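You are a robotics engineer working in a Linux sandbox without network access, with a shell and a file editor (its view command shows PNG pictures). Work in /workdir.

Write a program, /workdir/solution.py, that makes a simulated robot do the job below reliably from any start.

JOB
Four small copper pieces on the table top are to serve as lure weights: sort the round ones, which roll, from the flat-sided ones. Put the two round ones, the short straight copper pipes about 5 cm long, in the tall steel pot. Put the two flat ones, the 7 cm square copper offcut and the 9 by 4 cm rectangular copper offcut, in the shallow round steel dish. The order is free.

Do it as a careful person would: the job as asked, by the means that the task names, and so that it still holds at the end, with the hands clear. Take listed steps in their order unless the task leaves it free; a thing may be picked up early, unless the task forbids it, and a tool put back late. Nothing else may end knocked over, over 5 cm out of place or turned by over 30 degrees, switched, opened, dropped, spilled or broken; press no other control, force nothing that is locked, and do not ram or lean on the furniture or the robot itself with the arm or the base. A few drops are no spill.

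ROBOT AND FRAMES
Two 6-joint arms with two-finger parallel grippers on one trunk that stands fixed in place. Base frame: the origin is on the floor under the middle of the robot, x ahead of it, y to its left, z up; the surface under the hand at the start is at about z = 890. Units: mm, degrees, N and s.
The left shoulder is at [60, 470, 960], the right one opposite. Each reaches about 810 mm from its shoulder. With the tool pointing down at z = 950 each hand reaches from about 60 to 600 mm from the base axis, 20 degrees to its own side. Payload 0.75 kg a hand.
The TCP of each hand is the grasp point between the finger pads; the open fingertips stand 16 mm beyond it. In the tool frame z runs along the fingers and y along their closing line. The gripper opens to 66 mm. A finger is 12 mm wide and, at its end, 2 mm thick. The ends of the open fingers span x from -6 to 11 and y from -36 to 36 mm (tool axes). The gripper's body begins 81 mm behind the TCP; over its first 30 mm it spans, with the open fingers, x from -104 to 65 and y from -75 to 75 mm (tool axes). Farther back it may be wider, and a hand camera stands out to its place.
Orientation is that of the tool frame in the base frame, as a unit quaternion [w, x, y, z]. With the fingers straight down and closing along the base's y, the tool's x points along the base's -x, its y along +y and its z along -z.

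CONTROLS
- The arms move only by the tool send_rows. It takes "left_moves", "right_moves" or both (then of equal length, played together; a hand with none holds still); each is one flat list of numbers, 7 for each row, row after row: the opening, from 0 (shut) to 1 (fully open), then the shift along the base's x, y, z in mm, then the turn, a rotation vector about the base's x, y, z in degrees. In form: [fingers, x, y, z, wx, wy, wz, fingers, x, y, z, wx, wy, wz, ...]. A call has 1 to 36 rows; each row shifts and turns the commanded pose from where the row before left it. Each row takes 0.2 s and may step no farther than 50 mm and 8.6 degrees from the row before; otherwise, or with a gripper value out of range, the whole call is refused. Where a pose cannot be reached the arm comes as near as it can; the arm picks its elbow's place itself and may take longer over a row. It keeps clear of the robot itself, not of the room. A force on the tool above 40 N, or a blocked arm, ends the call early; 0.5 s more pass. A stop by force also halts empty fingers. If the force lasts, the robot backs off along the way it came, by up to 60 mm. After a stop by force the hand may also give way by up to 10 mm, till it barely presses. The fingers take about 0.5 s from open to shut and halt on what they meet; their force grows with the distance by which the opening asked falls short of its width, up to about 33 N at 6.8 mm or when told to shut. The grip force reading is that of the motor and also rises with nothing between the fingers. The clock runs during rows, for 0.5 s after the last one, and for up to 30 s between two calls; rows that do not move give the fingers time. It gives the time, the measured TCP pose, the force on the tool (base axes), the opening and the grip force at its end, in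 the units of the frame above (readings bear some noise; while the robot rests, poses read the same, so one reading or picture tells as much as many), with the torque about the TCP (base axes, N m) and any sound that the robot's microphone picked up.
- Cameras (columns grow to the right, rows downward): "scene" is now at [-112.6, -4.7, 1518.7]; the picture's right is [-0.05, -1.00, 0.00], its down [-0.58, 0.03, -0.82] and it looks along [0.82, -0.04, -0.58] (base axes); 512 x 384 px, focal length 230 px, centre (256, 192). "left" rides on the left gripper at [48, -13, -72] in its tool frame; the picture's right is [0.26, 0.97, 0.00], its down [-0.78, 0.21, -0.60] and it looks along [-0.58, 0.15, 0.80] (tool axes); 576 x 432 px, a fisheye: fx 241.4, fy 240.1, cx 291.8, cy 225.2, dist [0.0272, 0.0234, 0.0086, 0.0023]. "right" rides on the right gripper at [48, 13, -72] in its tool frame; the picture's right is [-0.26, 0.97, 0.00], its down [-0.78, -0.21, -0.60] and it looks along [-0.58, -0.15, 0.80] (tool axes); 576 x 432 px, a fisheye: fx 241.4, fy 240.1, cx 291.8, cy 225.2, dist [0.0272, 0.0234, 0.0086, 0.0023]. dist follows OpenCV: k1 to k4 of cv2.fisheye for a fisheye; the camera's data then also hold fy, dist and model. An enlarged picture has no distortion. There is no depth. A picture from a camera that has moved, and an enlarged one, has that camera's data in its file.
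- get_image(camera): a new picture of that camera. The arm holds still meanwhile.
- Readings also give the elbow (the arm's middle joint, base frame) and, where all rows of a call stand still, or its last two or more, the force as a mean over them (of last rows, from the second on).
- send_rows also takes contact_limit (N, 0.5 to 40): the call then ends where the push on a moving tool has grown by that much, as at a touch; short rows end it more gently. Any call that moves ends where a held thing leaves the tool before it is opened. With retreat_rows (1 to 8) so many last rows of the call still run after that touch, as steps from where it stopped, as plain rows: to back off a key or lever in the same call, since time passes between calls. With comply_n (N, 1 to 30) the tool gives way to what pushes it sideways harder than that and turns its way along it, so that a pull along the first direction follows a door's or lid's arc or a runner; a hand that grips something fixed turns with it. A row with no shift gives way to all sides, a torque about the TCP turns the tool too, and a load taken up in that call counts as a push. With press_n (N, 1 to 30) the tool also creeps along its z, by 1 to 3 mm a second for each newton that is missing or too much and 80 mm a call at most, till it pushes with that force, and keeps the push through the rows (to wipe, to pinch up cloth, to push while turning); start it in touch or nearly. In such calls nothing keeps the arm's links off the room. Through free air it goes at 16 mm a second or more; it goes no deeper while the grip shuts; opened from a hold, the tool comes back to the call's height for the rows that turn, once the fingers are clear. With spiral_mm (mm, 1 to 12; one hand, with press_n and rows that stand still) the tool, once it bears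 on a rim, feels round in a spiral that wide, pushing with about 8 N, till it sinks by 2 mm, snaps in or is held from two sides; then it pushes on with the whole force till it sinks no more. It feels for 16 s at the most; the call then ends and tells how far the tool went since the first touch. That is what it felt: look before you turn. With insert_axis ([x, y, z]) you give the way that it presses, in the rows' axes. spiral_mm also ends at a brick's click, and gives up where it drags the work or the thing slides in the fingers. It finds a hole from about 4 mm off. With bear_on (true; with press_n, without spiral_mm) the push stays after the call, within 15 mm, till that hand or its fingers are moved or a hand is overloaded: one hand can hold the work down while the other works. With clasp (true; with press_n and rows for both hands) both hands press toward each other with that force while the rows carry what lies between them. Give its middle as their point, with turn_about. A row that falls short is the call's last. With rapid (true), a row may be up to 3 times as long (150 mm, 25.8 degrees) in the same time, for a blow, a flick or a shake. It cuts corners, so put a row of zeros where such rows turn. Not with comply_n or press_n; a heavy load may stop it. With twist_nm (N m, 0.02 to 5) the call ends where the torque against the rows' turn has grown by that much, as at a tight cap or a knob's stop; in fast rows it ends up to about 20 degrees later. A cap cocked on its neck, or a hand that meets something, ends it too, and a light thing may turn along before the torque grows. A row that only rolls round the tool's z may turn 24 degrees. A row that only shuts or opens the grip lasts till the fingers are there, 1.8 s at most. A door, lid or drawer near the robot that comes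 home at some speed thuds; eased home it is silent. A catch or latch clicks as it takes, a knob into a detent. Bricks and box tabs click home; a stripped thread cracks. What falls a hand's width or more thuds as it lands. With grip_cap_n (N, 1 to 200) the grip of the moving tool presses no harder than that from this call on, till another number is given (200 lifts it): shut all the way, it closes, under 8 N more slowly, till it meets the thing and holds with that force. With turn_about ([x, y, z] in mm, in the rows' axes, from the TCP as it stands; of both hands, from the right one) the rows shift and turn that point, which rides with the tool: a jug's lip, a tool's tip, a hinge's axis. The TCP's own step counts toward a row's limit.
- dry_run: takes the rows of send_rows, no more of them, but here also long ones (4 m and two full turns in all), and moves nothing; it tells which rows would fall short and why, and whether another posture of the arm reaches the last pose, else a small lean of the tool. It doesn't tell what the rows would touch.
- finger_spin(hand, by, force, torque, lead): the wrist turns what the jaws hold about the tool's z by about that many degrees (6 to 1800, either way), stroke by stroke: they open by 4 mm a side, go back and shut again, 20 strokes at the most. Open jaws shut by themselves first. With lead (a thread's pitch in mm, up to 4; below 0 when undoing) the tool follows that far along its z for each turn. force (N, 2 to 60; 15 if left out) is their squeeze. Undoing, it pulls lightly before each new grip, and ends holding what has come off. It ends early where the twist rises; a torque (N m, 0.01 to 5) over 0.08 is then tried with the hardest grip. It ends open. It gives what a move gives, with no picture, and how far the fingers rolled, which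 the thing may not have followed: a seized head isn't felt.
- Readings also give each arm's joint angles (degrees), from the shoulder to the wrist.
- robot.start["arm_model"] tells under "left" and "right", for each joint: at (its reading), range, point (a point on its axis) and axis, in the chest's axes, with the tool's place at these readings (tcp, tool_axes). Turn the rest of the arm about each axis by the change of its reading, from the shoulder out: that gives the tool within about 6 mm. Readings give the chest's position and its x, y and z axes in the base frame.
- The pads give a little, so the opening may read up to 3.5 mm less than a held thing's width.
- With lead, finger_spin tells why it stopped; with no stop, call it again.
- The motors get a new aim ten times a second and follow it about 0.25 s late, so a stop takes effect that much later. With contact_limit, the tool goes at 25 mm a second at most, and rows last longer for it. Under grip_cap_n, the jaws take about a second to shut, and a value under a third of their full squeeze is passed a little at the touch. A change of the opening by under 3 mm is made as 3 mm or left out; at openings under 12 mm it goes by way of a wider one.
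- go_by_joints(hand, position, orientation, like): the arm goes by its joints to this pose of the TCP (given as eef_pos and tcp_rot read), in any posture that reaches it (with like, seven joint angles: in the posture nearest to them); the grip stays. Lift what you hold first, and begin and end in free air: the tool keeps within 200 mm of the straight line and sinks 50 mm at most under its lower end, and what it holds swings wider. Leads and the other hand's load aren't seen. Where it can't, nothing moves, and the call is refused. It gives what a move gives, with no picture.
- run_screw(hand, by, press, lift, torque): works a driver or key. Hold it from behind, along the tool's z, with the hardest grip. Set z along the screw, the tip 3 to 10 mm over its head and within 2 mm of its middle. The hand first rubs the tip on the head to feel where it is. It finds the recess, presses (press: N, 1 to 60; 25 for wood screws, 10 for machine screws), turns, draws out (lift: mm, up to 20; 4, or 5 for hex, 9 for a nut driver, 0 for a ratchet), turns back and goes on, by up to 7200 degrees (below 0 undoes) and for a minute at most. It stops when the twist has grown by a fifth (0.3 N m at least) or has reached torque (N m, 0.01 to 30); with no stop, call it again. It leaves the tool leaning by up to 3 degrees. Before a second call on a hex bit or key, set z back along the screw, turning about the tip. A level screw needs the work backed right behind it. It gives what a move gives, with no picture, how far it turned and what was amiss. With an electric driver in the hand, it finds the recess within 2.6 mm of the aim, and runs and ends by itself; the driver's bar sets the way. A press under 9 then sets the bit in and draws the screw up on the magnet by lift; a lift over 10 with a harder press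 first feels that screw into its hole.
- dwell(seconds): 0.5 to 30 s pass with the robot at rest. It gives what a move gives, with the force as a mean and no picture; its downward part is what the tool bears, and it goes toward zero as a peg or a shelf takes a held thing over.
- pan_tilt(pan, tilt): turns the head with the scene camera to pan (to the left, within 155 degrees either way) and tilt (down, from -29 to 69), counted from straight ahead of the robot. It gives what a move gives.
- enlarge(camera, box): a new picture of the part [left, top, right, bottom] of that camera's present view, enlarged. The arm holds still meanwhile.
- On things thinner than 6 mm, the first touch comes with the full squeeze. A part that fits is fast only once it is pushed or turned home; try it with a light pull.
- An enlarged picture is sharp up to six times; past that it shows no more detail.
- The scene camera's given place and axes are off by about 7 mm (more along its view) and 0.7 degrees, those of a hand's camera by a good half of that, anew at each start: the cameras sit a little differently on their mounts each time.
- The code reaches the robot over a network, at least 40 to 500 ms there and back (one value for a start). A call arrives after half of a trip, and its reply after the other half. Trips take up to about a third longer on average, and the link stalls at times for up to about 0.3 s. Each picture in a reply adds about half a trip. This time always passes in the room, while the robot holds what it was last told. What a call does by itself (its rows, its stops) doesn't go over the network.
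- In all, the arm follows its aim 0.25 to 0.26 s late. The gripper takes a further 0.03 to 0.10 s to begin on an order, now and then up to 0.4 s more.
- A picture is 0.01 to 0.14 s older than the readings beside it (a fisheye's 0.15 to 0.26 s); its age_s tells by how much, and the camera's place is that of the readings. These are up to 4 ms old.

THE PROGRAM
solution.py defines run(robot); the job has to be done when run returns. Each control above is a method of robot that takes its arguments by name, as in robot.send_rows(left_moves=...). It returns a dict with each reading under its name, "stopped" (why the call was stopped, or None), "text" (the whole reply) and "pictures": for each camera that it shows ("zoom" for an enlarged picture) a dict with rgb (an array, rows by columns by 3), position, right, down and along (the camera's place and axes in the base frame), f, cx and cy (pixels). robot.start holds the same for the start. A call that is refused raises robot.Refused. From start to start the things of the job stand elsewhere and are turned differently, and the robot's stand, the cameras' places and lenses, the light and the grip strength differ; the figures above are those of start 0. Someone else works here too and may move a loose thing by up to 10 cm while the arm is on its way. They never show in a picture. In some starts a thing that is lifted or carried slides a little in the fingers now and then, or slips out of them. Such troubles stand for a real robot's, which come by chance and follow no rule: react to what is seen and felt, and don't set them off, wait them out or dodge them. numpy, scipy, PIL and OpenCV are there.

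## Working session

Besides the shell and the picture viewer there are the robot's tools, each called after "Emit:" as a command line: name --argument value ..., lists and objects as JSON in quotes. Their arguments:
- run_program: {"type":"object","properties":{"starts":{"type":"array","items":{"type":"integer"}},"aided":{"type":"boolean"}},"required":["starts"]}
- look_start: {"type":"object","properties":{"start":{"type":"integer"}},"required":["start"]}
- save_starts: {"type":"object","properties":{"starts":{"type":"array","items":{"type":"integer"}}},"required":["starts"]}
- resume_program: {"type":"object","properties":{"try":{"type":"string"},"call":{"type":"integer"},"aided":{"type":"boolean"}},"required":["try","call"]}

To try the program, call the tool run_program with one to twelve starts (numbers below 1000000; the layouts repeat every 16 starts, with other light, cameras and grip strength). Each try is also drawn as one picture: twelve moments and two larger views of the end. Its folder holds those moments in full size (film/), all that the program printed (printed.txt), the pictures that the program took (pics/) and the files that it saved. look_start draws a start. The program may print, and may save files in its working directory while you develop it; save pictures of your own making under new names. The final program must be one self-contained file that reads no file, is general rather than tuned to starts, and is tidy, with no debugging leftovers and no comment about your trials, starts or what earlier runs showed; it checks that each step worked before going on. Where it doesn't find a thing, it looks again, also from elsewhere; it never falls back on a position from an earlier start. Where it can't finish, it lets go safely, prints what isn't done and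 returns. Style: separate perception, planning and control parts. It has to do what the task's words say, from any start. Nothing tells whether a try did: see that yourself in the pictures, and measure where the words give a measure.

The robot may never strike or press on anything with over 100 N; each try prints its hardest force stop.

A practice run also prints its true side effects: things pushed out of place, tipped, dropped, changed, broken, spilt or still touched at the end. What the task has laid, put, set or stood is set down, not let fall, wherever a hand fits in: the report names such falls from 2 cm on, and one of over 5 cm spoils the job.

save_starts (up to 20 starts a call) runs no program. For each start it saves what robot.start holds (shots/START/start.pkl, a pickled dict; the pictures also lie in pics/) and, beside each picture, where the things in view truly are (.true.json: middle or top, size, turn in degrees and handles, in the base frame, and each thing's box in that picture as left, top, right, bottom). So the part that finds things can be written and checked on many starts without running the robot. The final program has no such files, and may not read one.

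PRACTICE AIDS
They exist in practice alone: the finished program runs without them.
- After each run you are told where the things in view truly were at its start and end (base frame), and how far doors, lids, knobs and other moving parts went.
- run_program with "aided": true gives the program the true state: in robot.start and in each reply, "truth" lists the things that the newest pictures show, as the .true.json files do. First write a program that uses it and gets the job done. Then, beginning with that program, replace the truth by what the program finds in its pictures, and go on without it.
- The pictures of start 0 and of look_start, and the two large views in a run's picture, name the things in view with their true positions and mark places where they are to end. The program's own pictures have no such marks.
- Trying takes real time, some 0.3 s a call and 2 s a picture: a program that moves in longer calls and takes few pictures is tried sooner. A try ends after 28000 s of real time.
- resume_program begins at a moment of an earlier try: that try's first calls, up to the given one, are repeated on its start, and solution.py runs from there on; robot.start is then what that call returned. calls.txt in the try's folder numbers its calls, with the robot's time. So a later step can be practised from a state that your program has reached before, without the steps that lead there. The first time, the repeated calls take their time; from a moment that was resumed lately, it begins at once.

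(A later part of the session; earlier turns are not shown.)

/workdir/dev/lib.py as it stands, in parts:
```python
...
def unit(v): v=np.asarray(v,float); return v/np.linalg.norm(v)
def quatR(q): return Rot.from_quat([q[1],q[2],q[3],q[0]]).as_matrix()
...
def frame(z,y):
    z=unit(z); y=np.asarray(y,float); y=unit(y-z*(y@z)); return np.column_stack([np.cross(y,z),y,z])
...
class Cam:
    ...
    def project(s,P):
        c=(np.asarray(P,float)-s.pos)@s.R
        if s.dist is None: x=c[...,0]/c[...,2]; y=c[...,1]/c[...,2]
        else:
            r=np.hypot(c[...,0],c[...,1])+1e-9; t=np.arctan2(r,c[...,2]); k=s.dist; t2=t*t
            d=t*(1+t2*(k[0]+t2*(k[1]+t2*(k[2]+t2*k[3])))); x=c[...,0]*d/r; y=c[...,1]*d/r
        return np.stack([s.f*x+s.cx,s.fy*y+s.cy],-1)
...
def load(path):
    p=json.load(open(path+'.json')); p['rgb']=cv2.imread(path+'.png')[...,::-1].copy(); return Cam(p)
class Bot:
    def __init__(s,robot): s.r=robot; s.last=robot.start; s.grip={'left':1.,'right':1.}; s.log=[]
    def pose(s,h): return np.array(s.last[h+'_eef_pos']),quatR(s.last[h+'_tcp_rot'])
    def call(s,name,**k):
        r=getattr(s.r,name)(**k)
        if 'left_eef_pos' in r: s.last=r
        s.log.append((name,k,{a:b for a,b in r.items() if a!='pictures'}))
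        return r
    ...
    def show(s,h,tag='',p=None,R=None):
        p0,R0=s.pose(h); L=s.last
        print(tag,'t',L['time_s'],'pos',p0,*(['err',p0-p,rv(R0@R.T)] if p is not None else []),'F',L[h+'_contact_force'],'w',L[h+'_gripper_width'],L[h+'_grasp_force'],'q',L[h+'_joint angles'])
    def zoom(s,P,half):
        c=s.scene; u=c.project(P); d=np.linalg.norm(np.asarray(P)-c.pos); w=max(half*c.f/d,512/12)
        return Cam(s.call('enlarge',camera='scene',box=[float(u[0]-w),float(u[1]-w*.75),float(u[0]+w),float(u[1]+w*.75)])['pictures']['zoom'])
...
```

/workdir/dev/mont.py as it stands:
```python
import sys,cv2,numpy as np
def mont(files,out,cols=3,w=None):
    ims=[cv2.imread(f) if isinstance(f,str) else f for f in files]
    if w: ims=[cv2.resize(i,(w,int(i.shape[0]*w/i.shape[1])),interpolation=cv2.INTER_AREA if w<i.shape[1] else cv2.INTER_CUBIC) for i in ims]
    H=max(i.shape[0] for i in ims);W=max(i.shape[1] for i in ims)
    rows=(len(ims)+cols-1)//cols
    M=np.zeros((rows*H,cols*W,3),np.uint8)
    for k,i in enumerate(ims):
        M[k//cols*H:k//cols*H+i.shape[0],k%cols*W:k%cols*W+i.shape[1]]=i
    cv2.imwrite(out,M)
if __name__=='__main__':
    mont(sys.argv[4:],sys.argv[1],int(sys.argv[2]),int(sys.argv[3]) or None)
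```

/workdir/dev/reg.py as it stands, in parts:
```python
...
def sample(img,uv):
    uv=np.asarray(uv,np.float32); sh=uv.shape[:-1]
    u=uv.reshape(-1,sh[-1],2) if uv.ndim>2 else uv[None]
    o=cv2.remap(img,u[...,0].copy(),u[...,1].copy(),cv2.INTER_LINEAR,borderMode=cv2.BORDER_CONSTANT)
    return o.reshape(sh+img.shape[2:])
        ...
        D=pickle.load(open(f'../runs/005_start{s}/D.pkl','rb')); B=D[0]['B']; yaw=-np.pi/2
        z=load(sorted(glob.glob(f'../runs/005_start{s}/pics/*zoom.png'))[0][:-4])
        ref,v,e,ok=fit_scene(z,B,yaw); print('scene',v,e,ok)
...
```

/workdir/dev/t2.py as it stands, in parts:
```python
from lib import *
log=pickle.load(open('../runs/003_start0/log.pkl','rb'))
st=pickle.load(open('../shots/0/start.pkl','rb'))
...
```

View /workdir/dev/a.png

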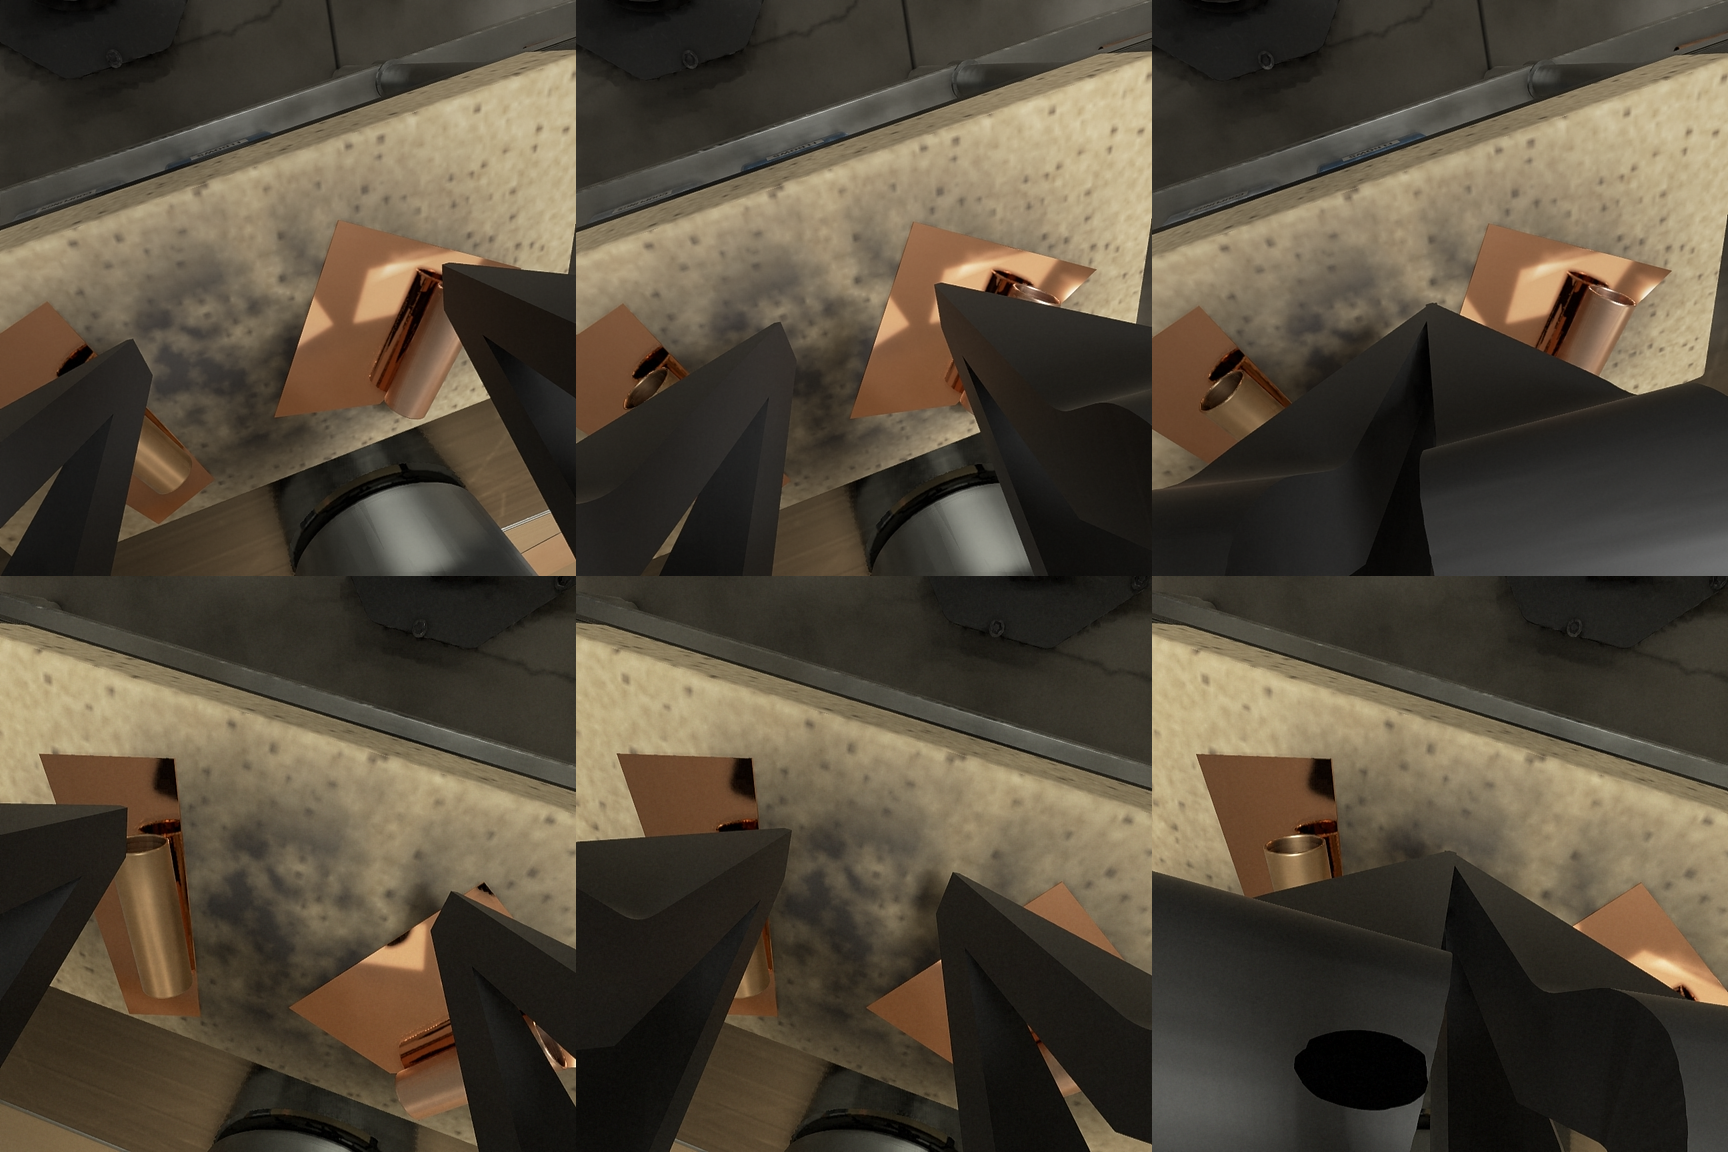

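```bash
cd /workdir/dev; cat > t6.py <<'EOF'
from lib import *
def box(x,y,z,st=5):
    ax=[np.linspace(a,b,max(2,int(abs(b-a)/st)+1)) for a,b in (x,y,z)]
    P=np.stack(np.meshgrid(*ax,indexing='ij'),-1)
    m=np.ones(P.shape[:3],bool); m[1:-1,1:-1,1:-1]=False
    return P[m]
def hand(g,sg):
    P=[]
    for z in np.arange(16,-77,-3.):
        x=np.interp(-z,[-16,38,50,58,61,78],[10,19,27,27,17,17]),np.interp(-z,[-16,52,58,61,78],[-2,-30,-30,-24,-24])
        y=g/2+np.interp(-z,[-16,45,78],[2,25,27])
        for xx in np.linspace(*x,5):
            P+=[[xx,y,z],[xx,-y,z]]
    return np.vstack([P,box((-30,18),(-75,75),(-78,-105)),box((38,65),(sg*13-13,sg*13+13),(-68,-92)),box((15,40),(0,sg*14),(-80,-90)),box((-104,-58),(-25,25),(-98,-135),8)])
def clear(P):
    r=np.hypot(P[...,0],P[...,1]); dz=np.maximum(P[...,2]-1005,0)
    return np.minimum(np.hypot(np.maximum(np.abs(r-66.5)-1.5,0),dz),P[...,2]-893).min(-1)
H=hand(22,1)
for D in (480,600,640,680,700,718):
  for side in (1,-1):
    best=None
    for beta in (0,45):
      best=None
      for al in np.arange(0,56,3.):
        z=np.array([np.sin(np.radians(al)),0,-np.cos(np.radians(al))]); R=frame(z,[0,side,0])
        s=np.sign(R[:,0]@[-1,0,0])
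        f=R@np.array([s*np.cos(np.radians(beta)),0,np.sin(np.radians(beta))])
        g=R@np.array([4+s*(2 if beta else 0),0,8]); c=g+13*f*(beta>0)
        ends=np.array([c+22.5*f,c-22.5*f])
        low=ends[:,2].min()-7.5*np.sqrt(1-f[2]**2)
        W=H@R.T
        for x in np.arange(-45,46,3.):
            for zz in np.arange(905,1010,2.):
                p=np.array([x,0,zz]); w=p-200*z+[D,0,-960]
                if np.linalg.norm(w)>598: continue
                if zz+low<892: continue
                if best and zz+c[2]-900>=best[0]: break
                if clear(W+p)>=6 and (np.abs((ends+p)[:,0])<52).all():
                    best=(zz+c[2]-900,zz+low-892.5,al,x,zz); break
      print(D,'camera low' if side==1 else 'camera high','beta',beta,np.array(best))
EOF
time python3 t6.py
```

```text
480 camera low beta 0 [ 25.  25.   0.  15. 933.]
480 camera low beta 45 [ 15.8   2.1   0.   15.  933. ]
480 camera high beta 0 [ 25.  25.   0. -15. 933.]
480 camera high beta 45 [ 15.8   2.1   0.  -15.  933. ]
600 camera low beta 0 [ 40.6  38.3   6.  -12.  949. ]
600 camera low beta 45 [ 30.3  15.6   6.  -12.  949. ]
600 camera high beta 0 [ 29.5  27.2   6.   -9.  937. ]
600 camera high beta 45 [ 19.1   4.4   6.   -9.  937. ]
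640 camera low beta 0 [ 60.1  51.6  24.    0.  969. ]
640 camera low beta 45 [ 47.1  30.9  24.    0.  969. ]
640 camera high beta 0 [ 43.   35.4  21.    3.  949. ]
640 camera high beta 45 [ 30.4  14.3  21.    3.  949. ]
680 camera low beta 0 [ 74.2  62.4  36.    6.  983. ]
680 camera low beta 45 [ 60.2  44.3  36.    6.  983. ]
680 camera high beta 0 [ 67.3  54.8  39.   15.  971. ]
680 camera high beta 45 [ 53.1  37.5  39.   15.  971. ]
700 camera low beta 0 [ 82.3  69.8  39.   -6.  991. ]
700 camera low beta 45 [ 68.1  52.4  39.   -6.  991. ]
700 camera high beta 0 [ 80.6  66.4  48.   18.  983. ]
700 camera high beta 45 [ 66.2  50.8  48.   18.  983. ]
718 camera low beta 0 [ 88.5  74.8  45.  -12.  997. ]
718 camera low beta 45 [ 74.1  59.1  45.  -12.  997. ]
718 camera high beta 0 [ 89.5  74.4  54.   21.  991. ]
718 camera high beta 45 [ 75.1  59.2  54.   21.  991. ]
real	0m7.375s
user	0m7.483s
sys	0m0.040s
```

```bash
cd /workdir/dev; cat > t7.py <<'EOF'
from reg import *
import glob
from mont import mont
np.set_printoptions(precision=2)
def toolcam(c,p,R):
    n=copy.copy(c); n.pos=R.T@(c.pos-p); n.R=R.T@c.R; return n
def edges(geo,g,n=12):
    xa,xb,t,a1,a2,b1,b2=geo; P=[];T=[]
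    for s in (1,-1):
        A=np.array([xa,s*(g/2+t),16]);Bi=np.array([xb,s*g/2,16]);Ai=np.array([xa,s*g/2,16])
        for o,d,l in((A,np.array([a1,s*a2,-1]),np.linspace(2,40,n)),(Bi,np.array([b1,s*b2,-1]),np.linspace(2,45,n)),(Ai,unit(Bi-Ai),np.linspace(.15,.85,n//2)*(xa-xb))):
            P.append(o+l[:,None]*d);T.append(np.tile(d,(len(l),1)))
    return np.vstack(P),np.vstack(T)
def proj(c,t,geo,g):
    P,T=edges(geo,g); u=c.project(P-t); d=c.project(P+.1*T-t)-u; n=np.stack([d[:,1],-d[:,0]],-1); n/=np.linalg.norm(n,axis=1,keepdims=True)
    s=np.sign(P[:,1]); inside=np.stack([np.full(len(P),4.),P[:,1]*0+s*(g/2+5),P[:,2]-8],-1)
    ins=c.project(inside-t)-u
    return u,n*np.sign((ins*n).sum(1))[:,None]
geo=np.array([10,-2,2,.17,.37,-.39,.09])
obs=[]
run='../runs/006_start5'
log=pickle.load(open(run+'/log.pkl','rb')); Z=sorted(glob.glob(run+'/pics/*zoom.png'))[1:]
k=0;last=None
for n,a,r in log:
    if 'left_eef_pos' in r: last=r
    if n=='enlarge' and a['camera']!='scene':
        h=a['camera']; c=toolcam(load(Z[k][:-4]),np.array(last[h+'_eef_pos']),quatR(last[h+'_tcp_rot'])); k+=1
        if last[h+'_gripper_width']>10: obs.append((h+'5',c,last[h+'_gripper_width']))
for s in range(16):
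    st=pickle.load(open(f'../shots/{s}/start.pkl','rb'))
    for h in('left','right'):
        c=toolcam(Cam(st['pictures'][h]),np.array(st[h+'_eef_pos']),quatR(st[h+'_tcp_rot'])); obs.append((h+str(s),c,st[h+'_gripper_width']))
print(obs[0][1].pos,obs[0][1].R,obs[-2][1].pos,obs[-2][1].R)
G=[cv2.GaussianBlur(np.log(c.rgb.astype(np.float32).mean(-1)+10),(0,0),1) for _,c,_ in obs]
names=sorted({o[0] for o in obs}); T={}
S=np.stack(np.meshgrid(*[np.arange(-9,9.1,1.)]*3),-1).reshape(-1,3)
for (nm,c,g),im in zip(obs,G):
    if nm in T: continue
    u,n=proj(c,np.zeros(3),geo,g); P,_=edges(geo,g); U=c.project(P[None]-S[:,None])
    sc=np.clip(np.abs(sample(im,U-2.5*n)-sample(im,U+2.5*n)),0,.4).mean(1); T[nm]=S[sc.argmax()]
x=np.r_[geo,np.ravel([T[n] for n in names])]
for w in (6,4,3,2):
    tg=[]
    for (nm,c,g),im in zip(obs,G):
        i=7+3*names.index(nm); u,n=proj(c,x[i:i+3],x[:7],g); o=np.arange(-w,w+.01,.25)
        pr=np.abs(sample(im,u[:,None]+(o[None,:,None]-1)*n[:,None])-sample(im,u[:,None]+(o[None,:,None]+1)*n[:,None]))
        tg.append((u+o[pr.argmax(1),None]*n,n,np.minimum(pr.max(1)/.3,1),i))
    def f(x):
        return np.concatenate([((c.project(edges(x[:7],g)[0]-x[i:i+3])-u)*n).sum(1)*w for (nm,c,g),(u,n,w,i) in zip(obs,tg)]+[x[7:]/6])
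    r=least_squares(f,x,loss='soft_l1',f_scale=.5,max_nfev=8); x=r.x; print(x[:7],np.median(np.abs(r.fun)))
t=x[7:].reshape(-1,3); print(t.mean(0),t.std(0)); print(t[:16].mean(0),t[16:].mean(0)); print(np.abs(t).max(0))
out=[]
for (nm,c,g) in obs[:8]:
    i=7+3*names.index(nm); im=np.clip(c.rgb[...,::-1]*1.5,0,255).astype(np.uint8).copy()
    for u in proj(c,x[i:i+3],x[:7],g)[0]: cv2.circle(im,(int(u[0]+.5),int(u[1]+.5)),1,(0,255,0),-1)
    out.append(im[100:530] if im.shape[0]>500 else im)
mont(out,'a.png',4,440)
EOF
time python3 t7.py
```

```text
[ 48.38  12.31 -73.26] [[-0.25 -0.78 -0.58]
 [ 0.97 -0.2  -0.15]
 [-0.   -0.6   0.8 ]] [ 48.81 -13.61 -73.52] [[ 0.26 -0.78 -0.58]
 [ 0.97  0.2   0.15]
 [-0.   -0.6   0.8 ]]
[ 9.62 -2.11  1.87  0.15  0.48 -0.36  0.09] 0.7383112323060432
[ 8.23 -1.85  2.48  0.19  0.45 -0.36  0.1 ] 0.2764850879891919
[ 8.19 -1.5   3.05  0.2   0.42 -0.36  0.1 ] 0.25292074105398854
[ 8.13 -1.48  3.18  0.2   0.43 -0.36  0.1 ] 0.22147205548417678
[ 0.14 -0.6  -0.39] [2.94 3.06 4.  ]
[ 0.08 -1.26  0.04] [ 0.21  0.05 -0.81]
[ 6.18  7.76 10.29]
real	0m9.980s
user	0m12.319s
sys	0m0.164s
```

View /workdir/dev/a.png

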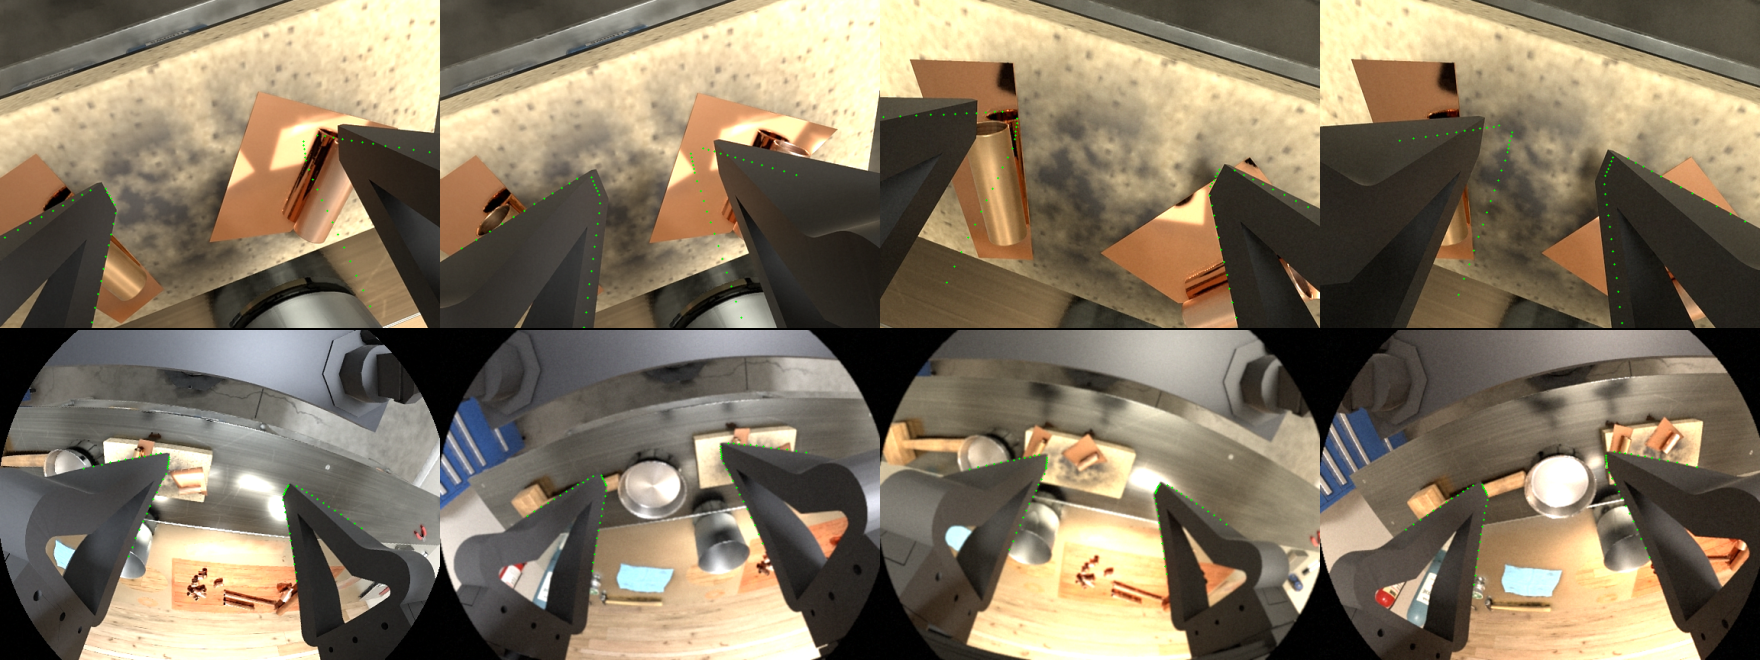

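```bash
cd /workdir/dev; sed -i 's/for (nm,c,g),im in zip(obs,G):\n    if nm in T/XX/' t7.py; python3 - <<'EOF'
s=open('t7.py').read()
s=s.replace("for (nm,c,g),im in zip(obs,G):\n    if nm in T","for (nm,c,g),im in list(zip(obs,G))[::-1]:\n    if nm in T")
s=s.replace("xa,xb,t,a1,a2,b1,b2=geo;","xa,xb,t,a1,a2,b1,b2,g0=geo; g=g+g0;")
s=s.replace("geo=np.array([10,-2,2,.17,.37,-.39,.09])","geo=np.array([8.5,-1.5,2,.2,.43,-.36,.1,0])")
s=s.replace("7+3*","8+3*").replace("x[:7]","x[:8]").replace("x[7:]","x[8:]")
s=s.replace("for w in (6,4,3,2):","for w in (12,8,6,4,3,2,2):").replace("o=np.arange(-w,w+.01,.25)","ww=w if c.dist is None else min(w,4); o=np.arange(-ww,ww+.01,.25)")
s=s.replace("np.arange(-9,9.1,1.)","np.arange(-12,12.1,1.)")
s+="\nprint(t[names.index('left5')],t[names.index('right5')])\n"
open('t7.py','w').write(s)
EOF
python3 t7.py | tail -9
```

```text
[ 8.76 -0.78  2.82  0.21  0.4  -0.35  0.1  -0.13] 0.2540433049496669
[ 8.76 -0.76  2.88  0.21  0.4  -0.36  0.1  -0.12] 0.2540394218982286
[ 8.9  -0.77  2.43  0.21  0.41 -0.35  0.1  -0.1 ] 0.24452775239918464
[ 8.94 -0.8   2.24  0.21  0.42 -0.35  0.1  -0.06] 0.2352113278053441
[ 8.94 -0.79  2.24  0.21  0.41 -0.35  0.1  -0.07] 0.23869660887017574
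[ 0.12 -0.51  0.79] [3.14 2.61 4.12]
[ 0.21 -0.74  1.  ] [ 0.04 -0.27  0.58]
[ 6.7   6.76 13.44]
[-6.36  2.79  5.42] [-1.06  0.77  4.33]
```

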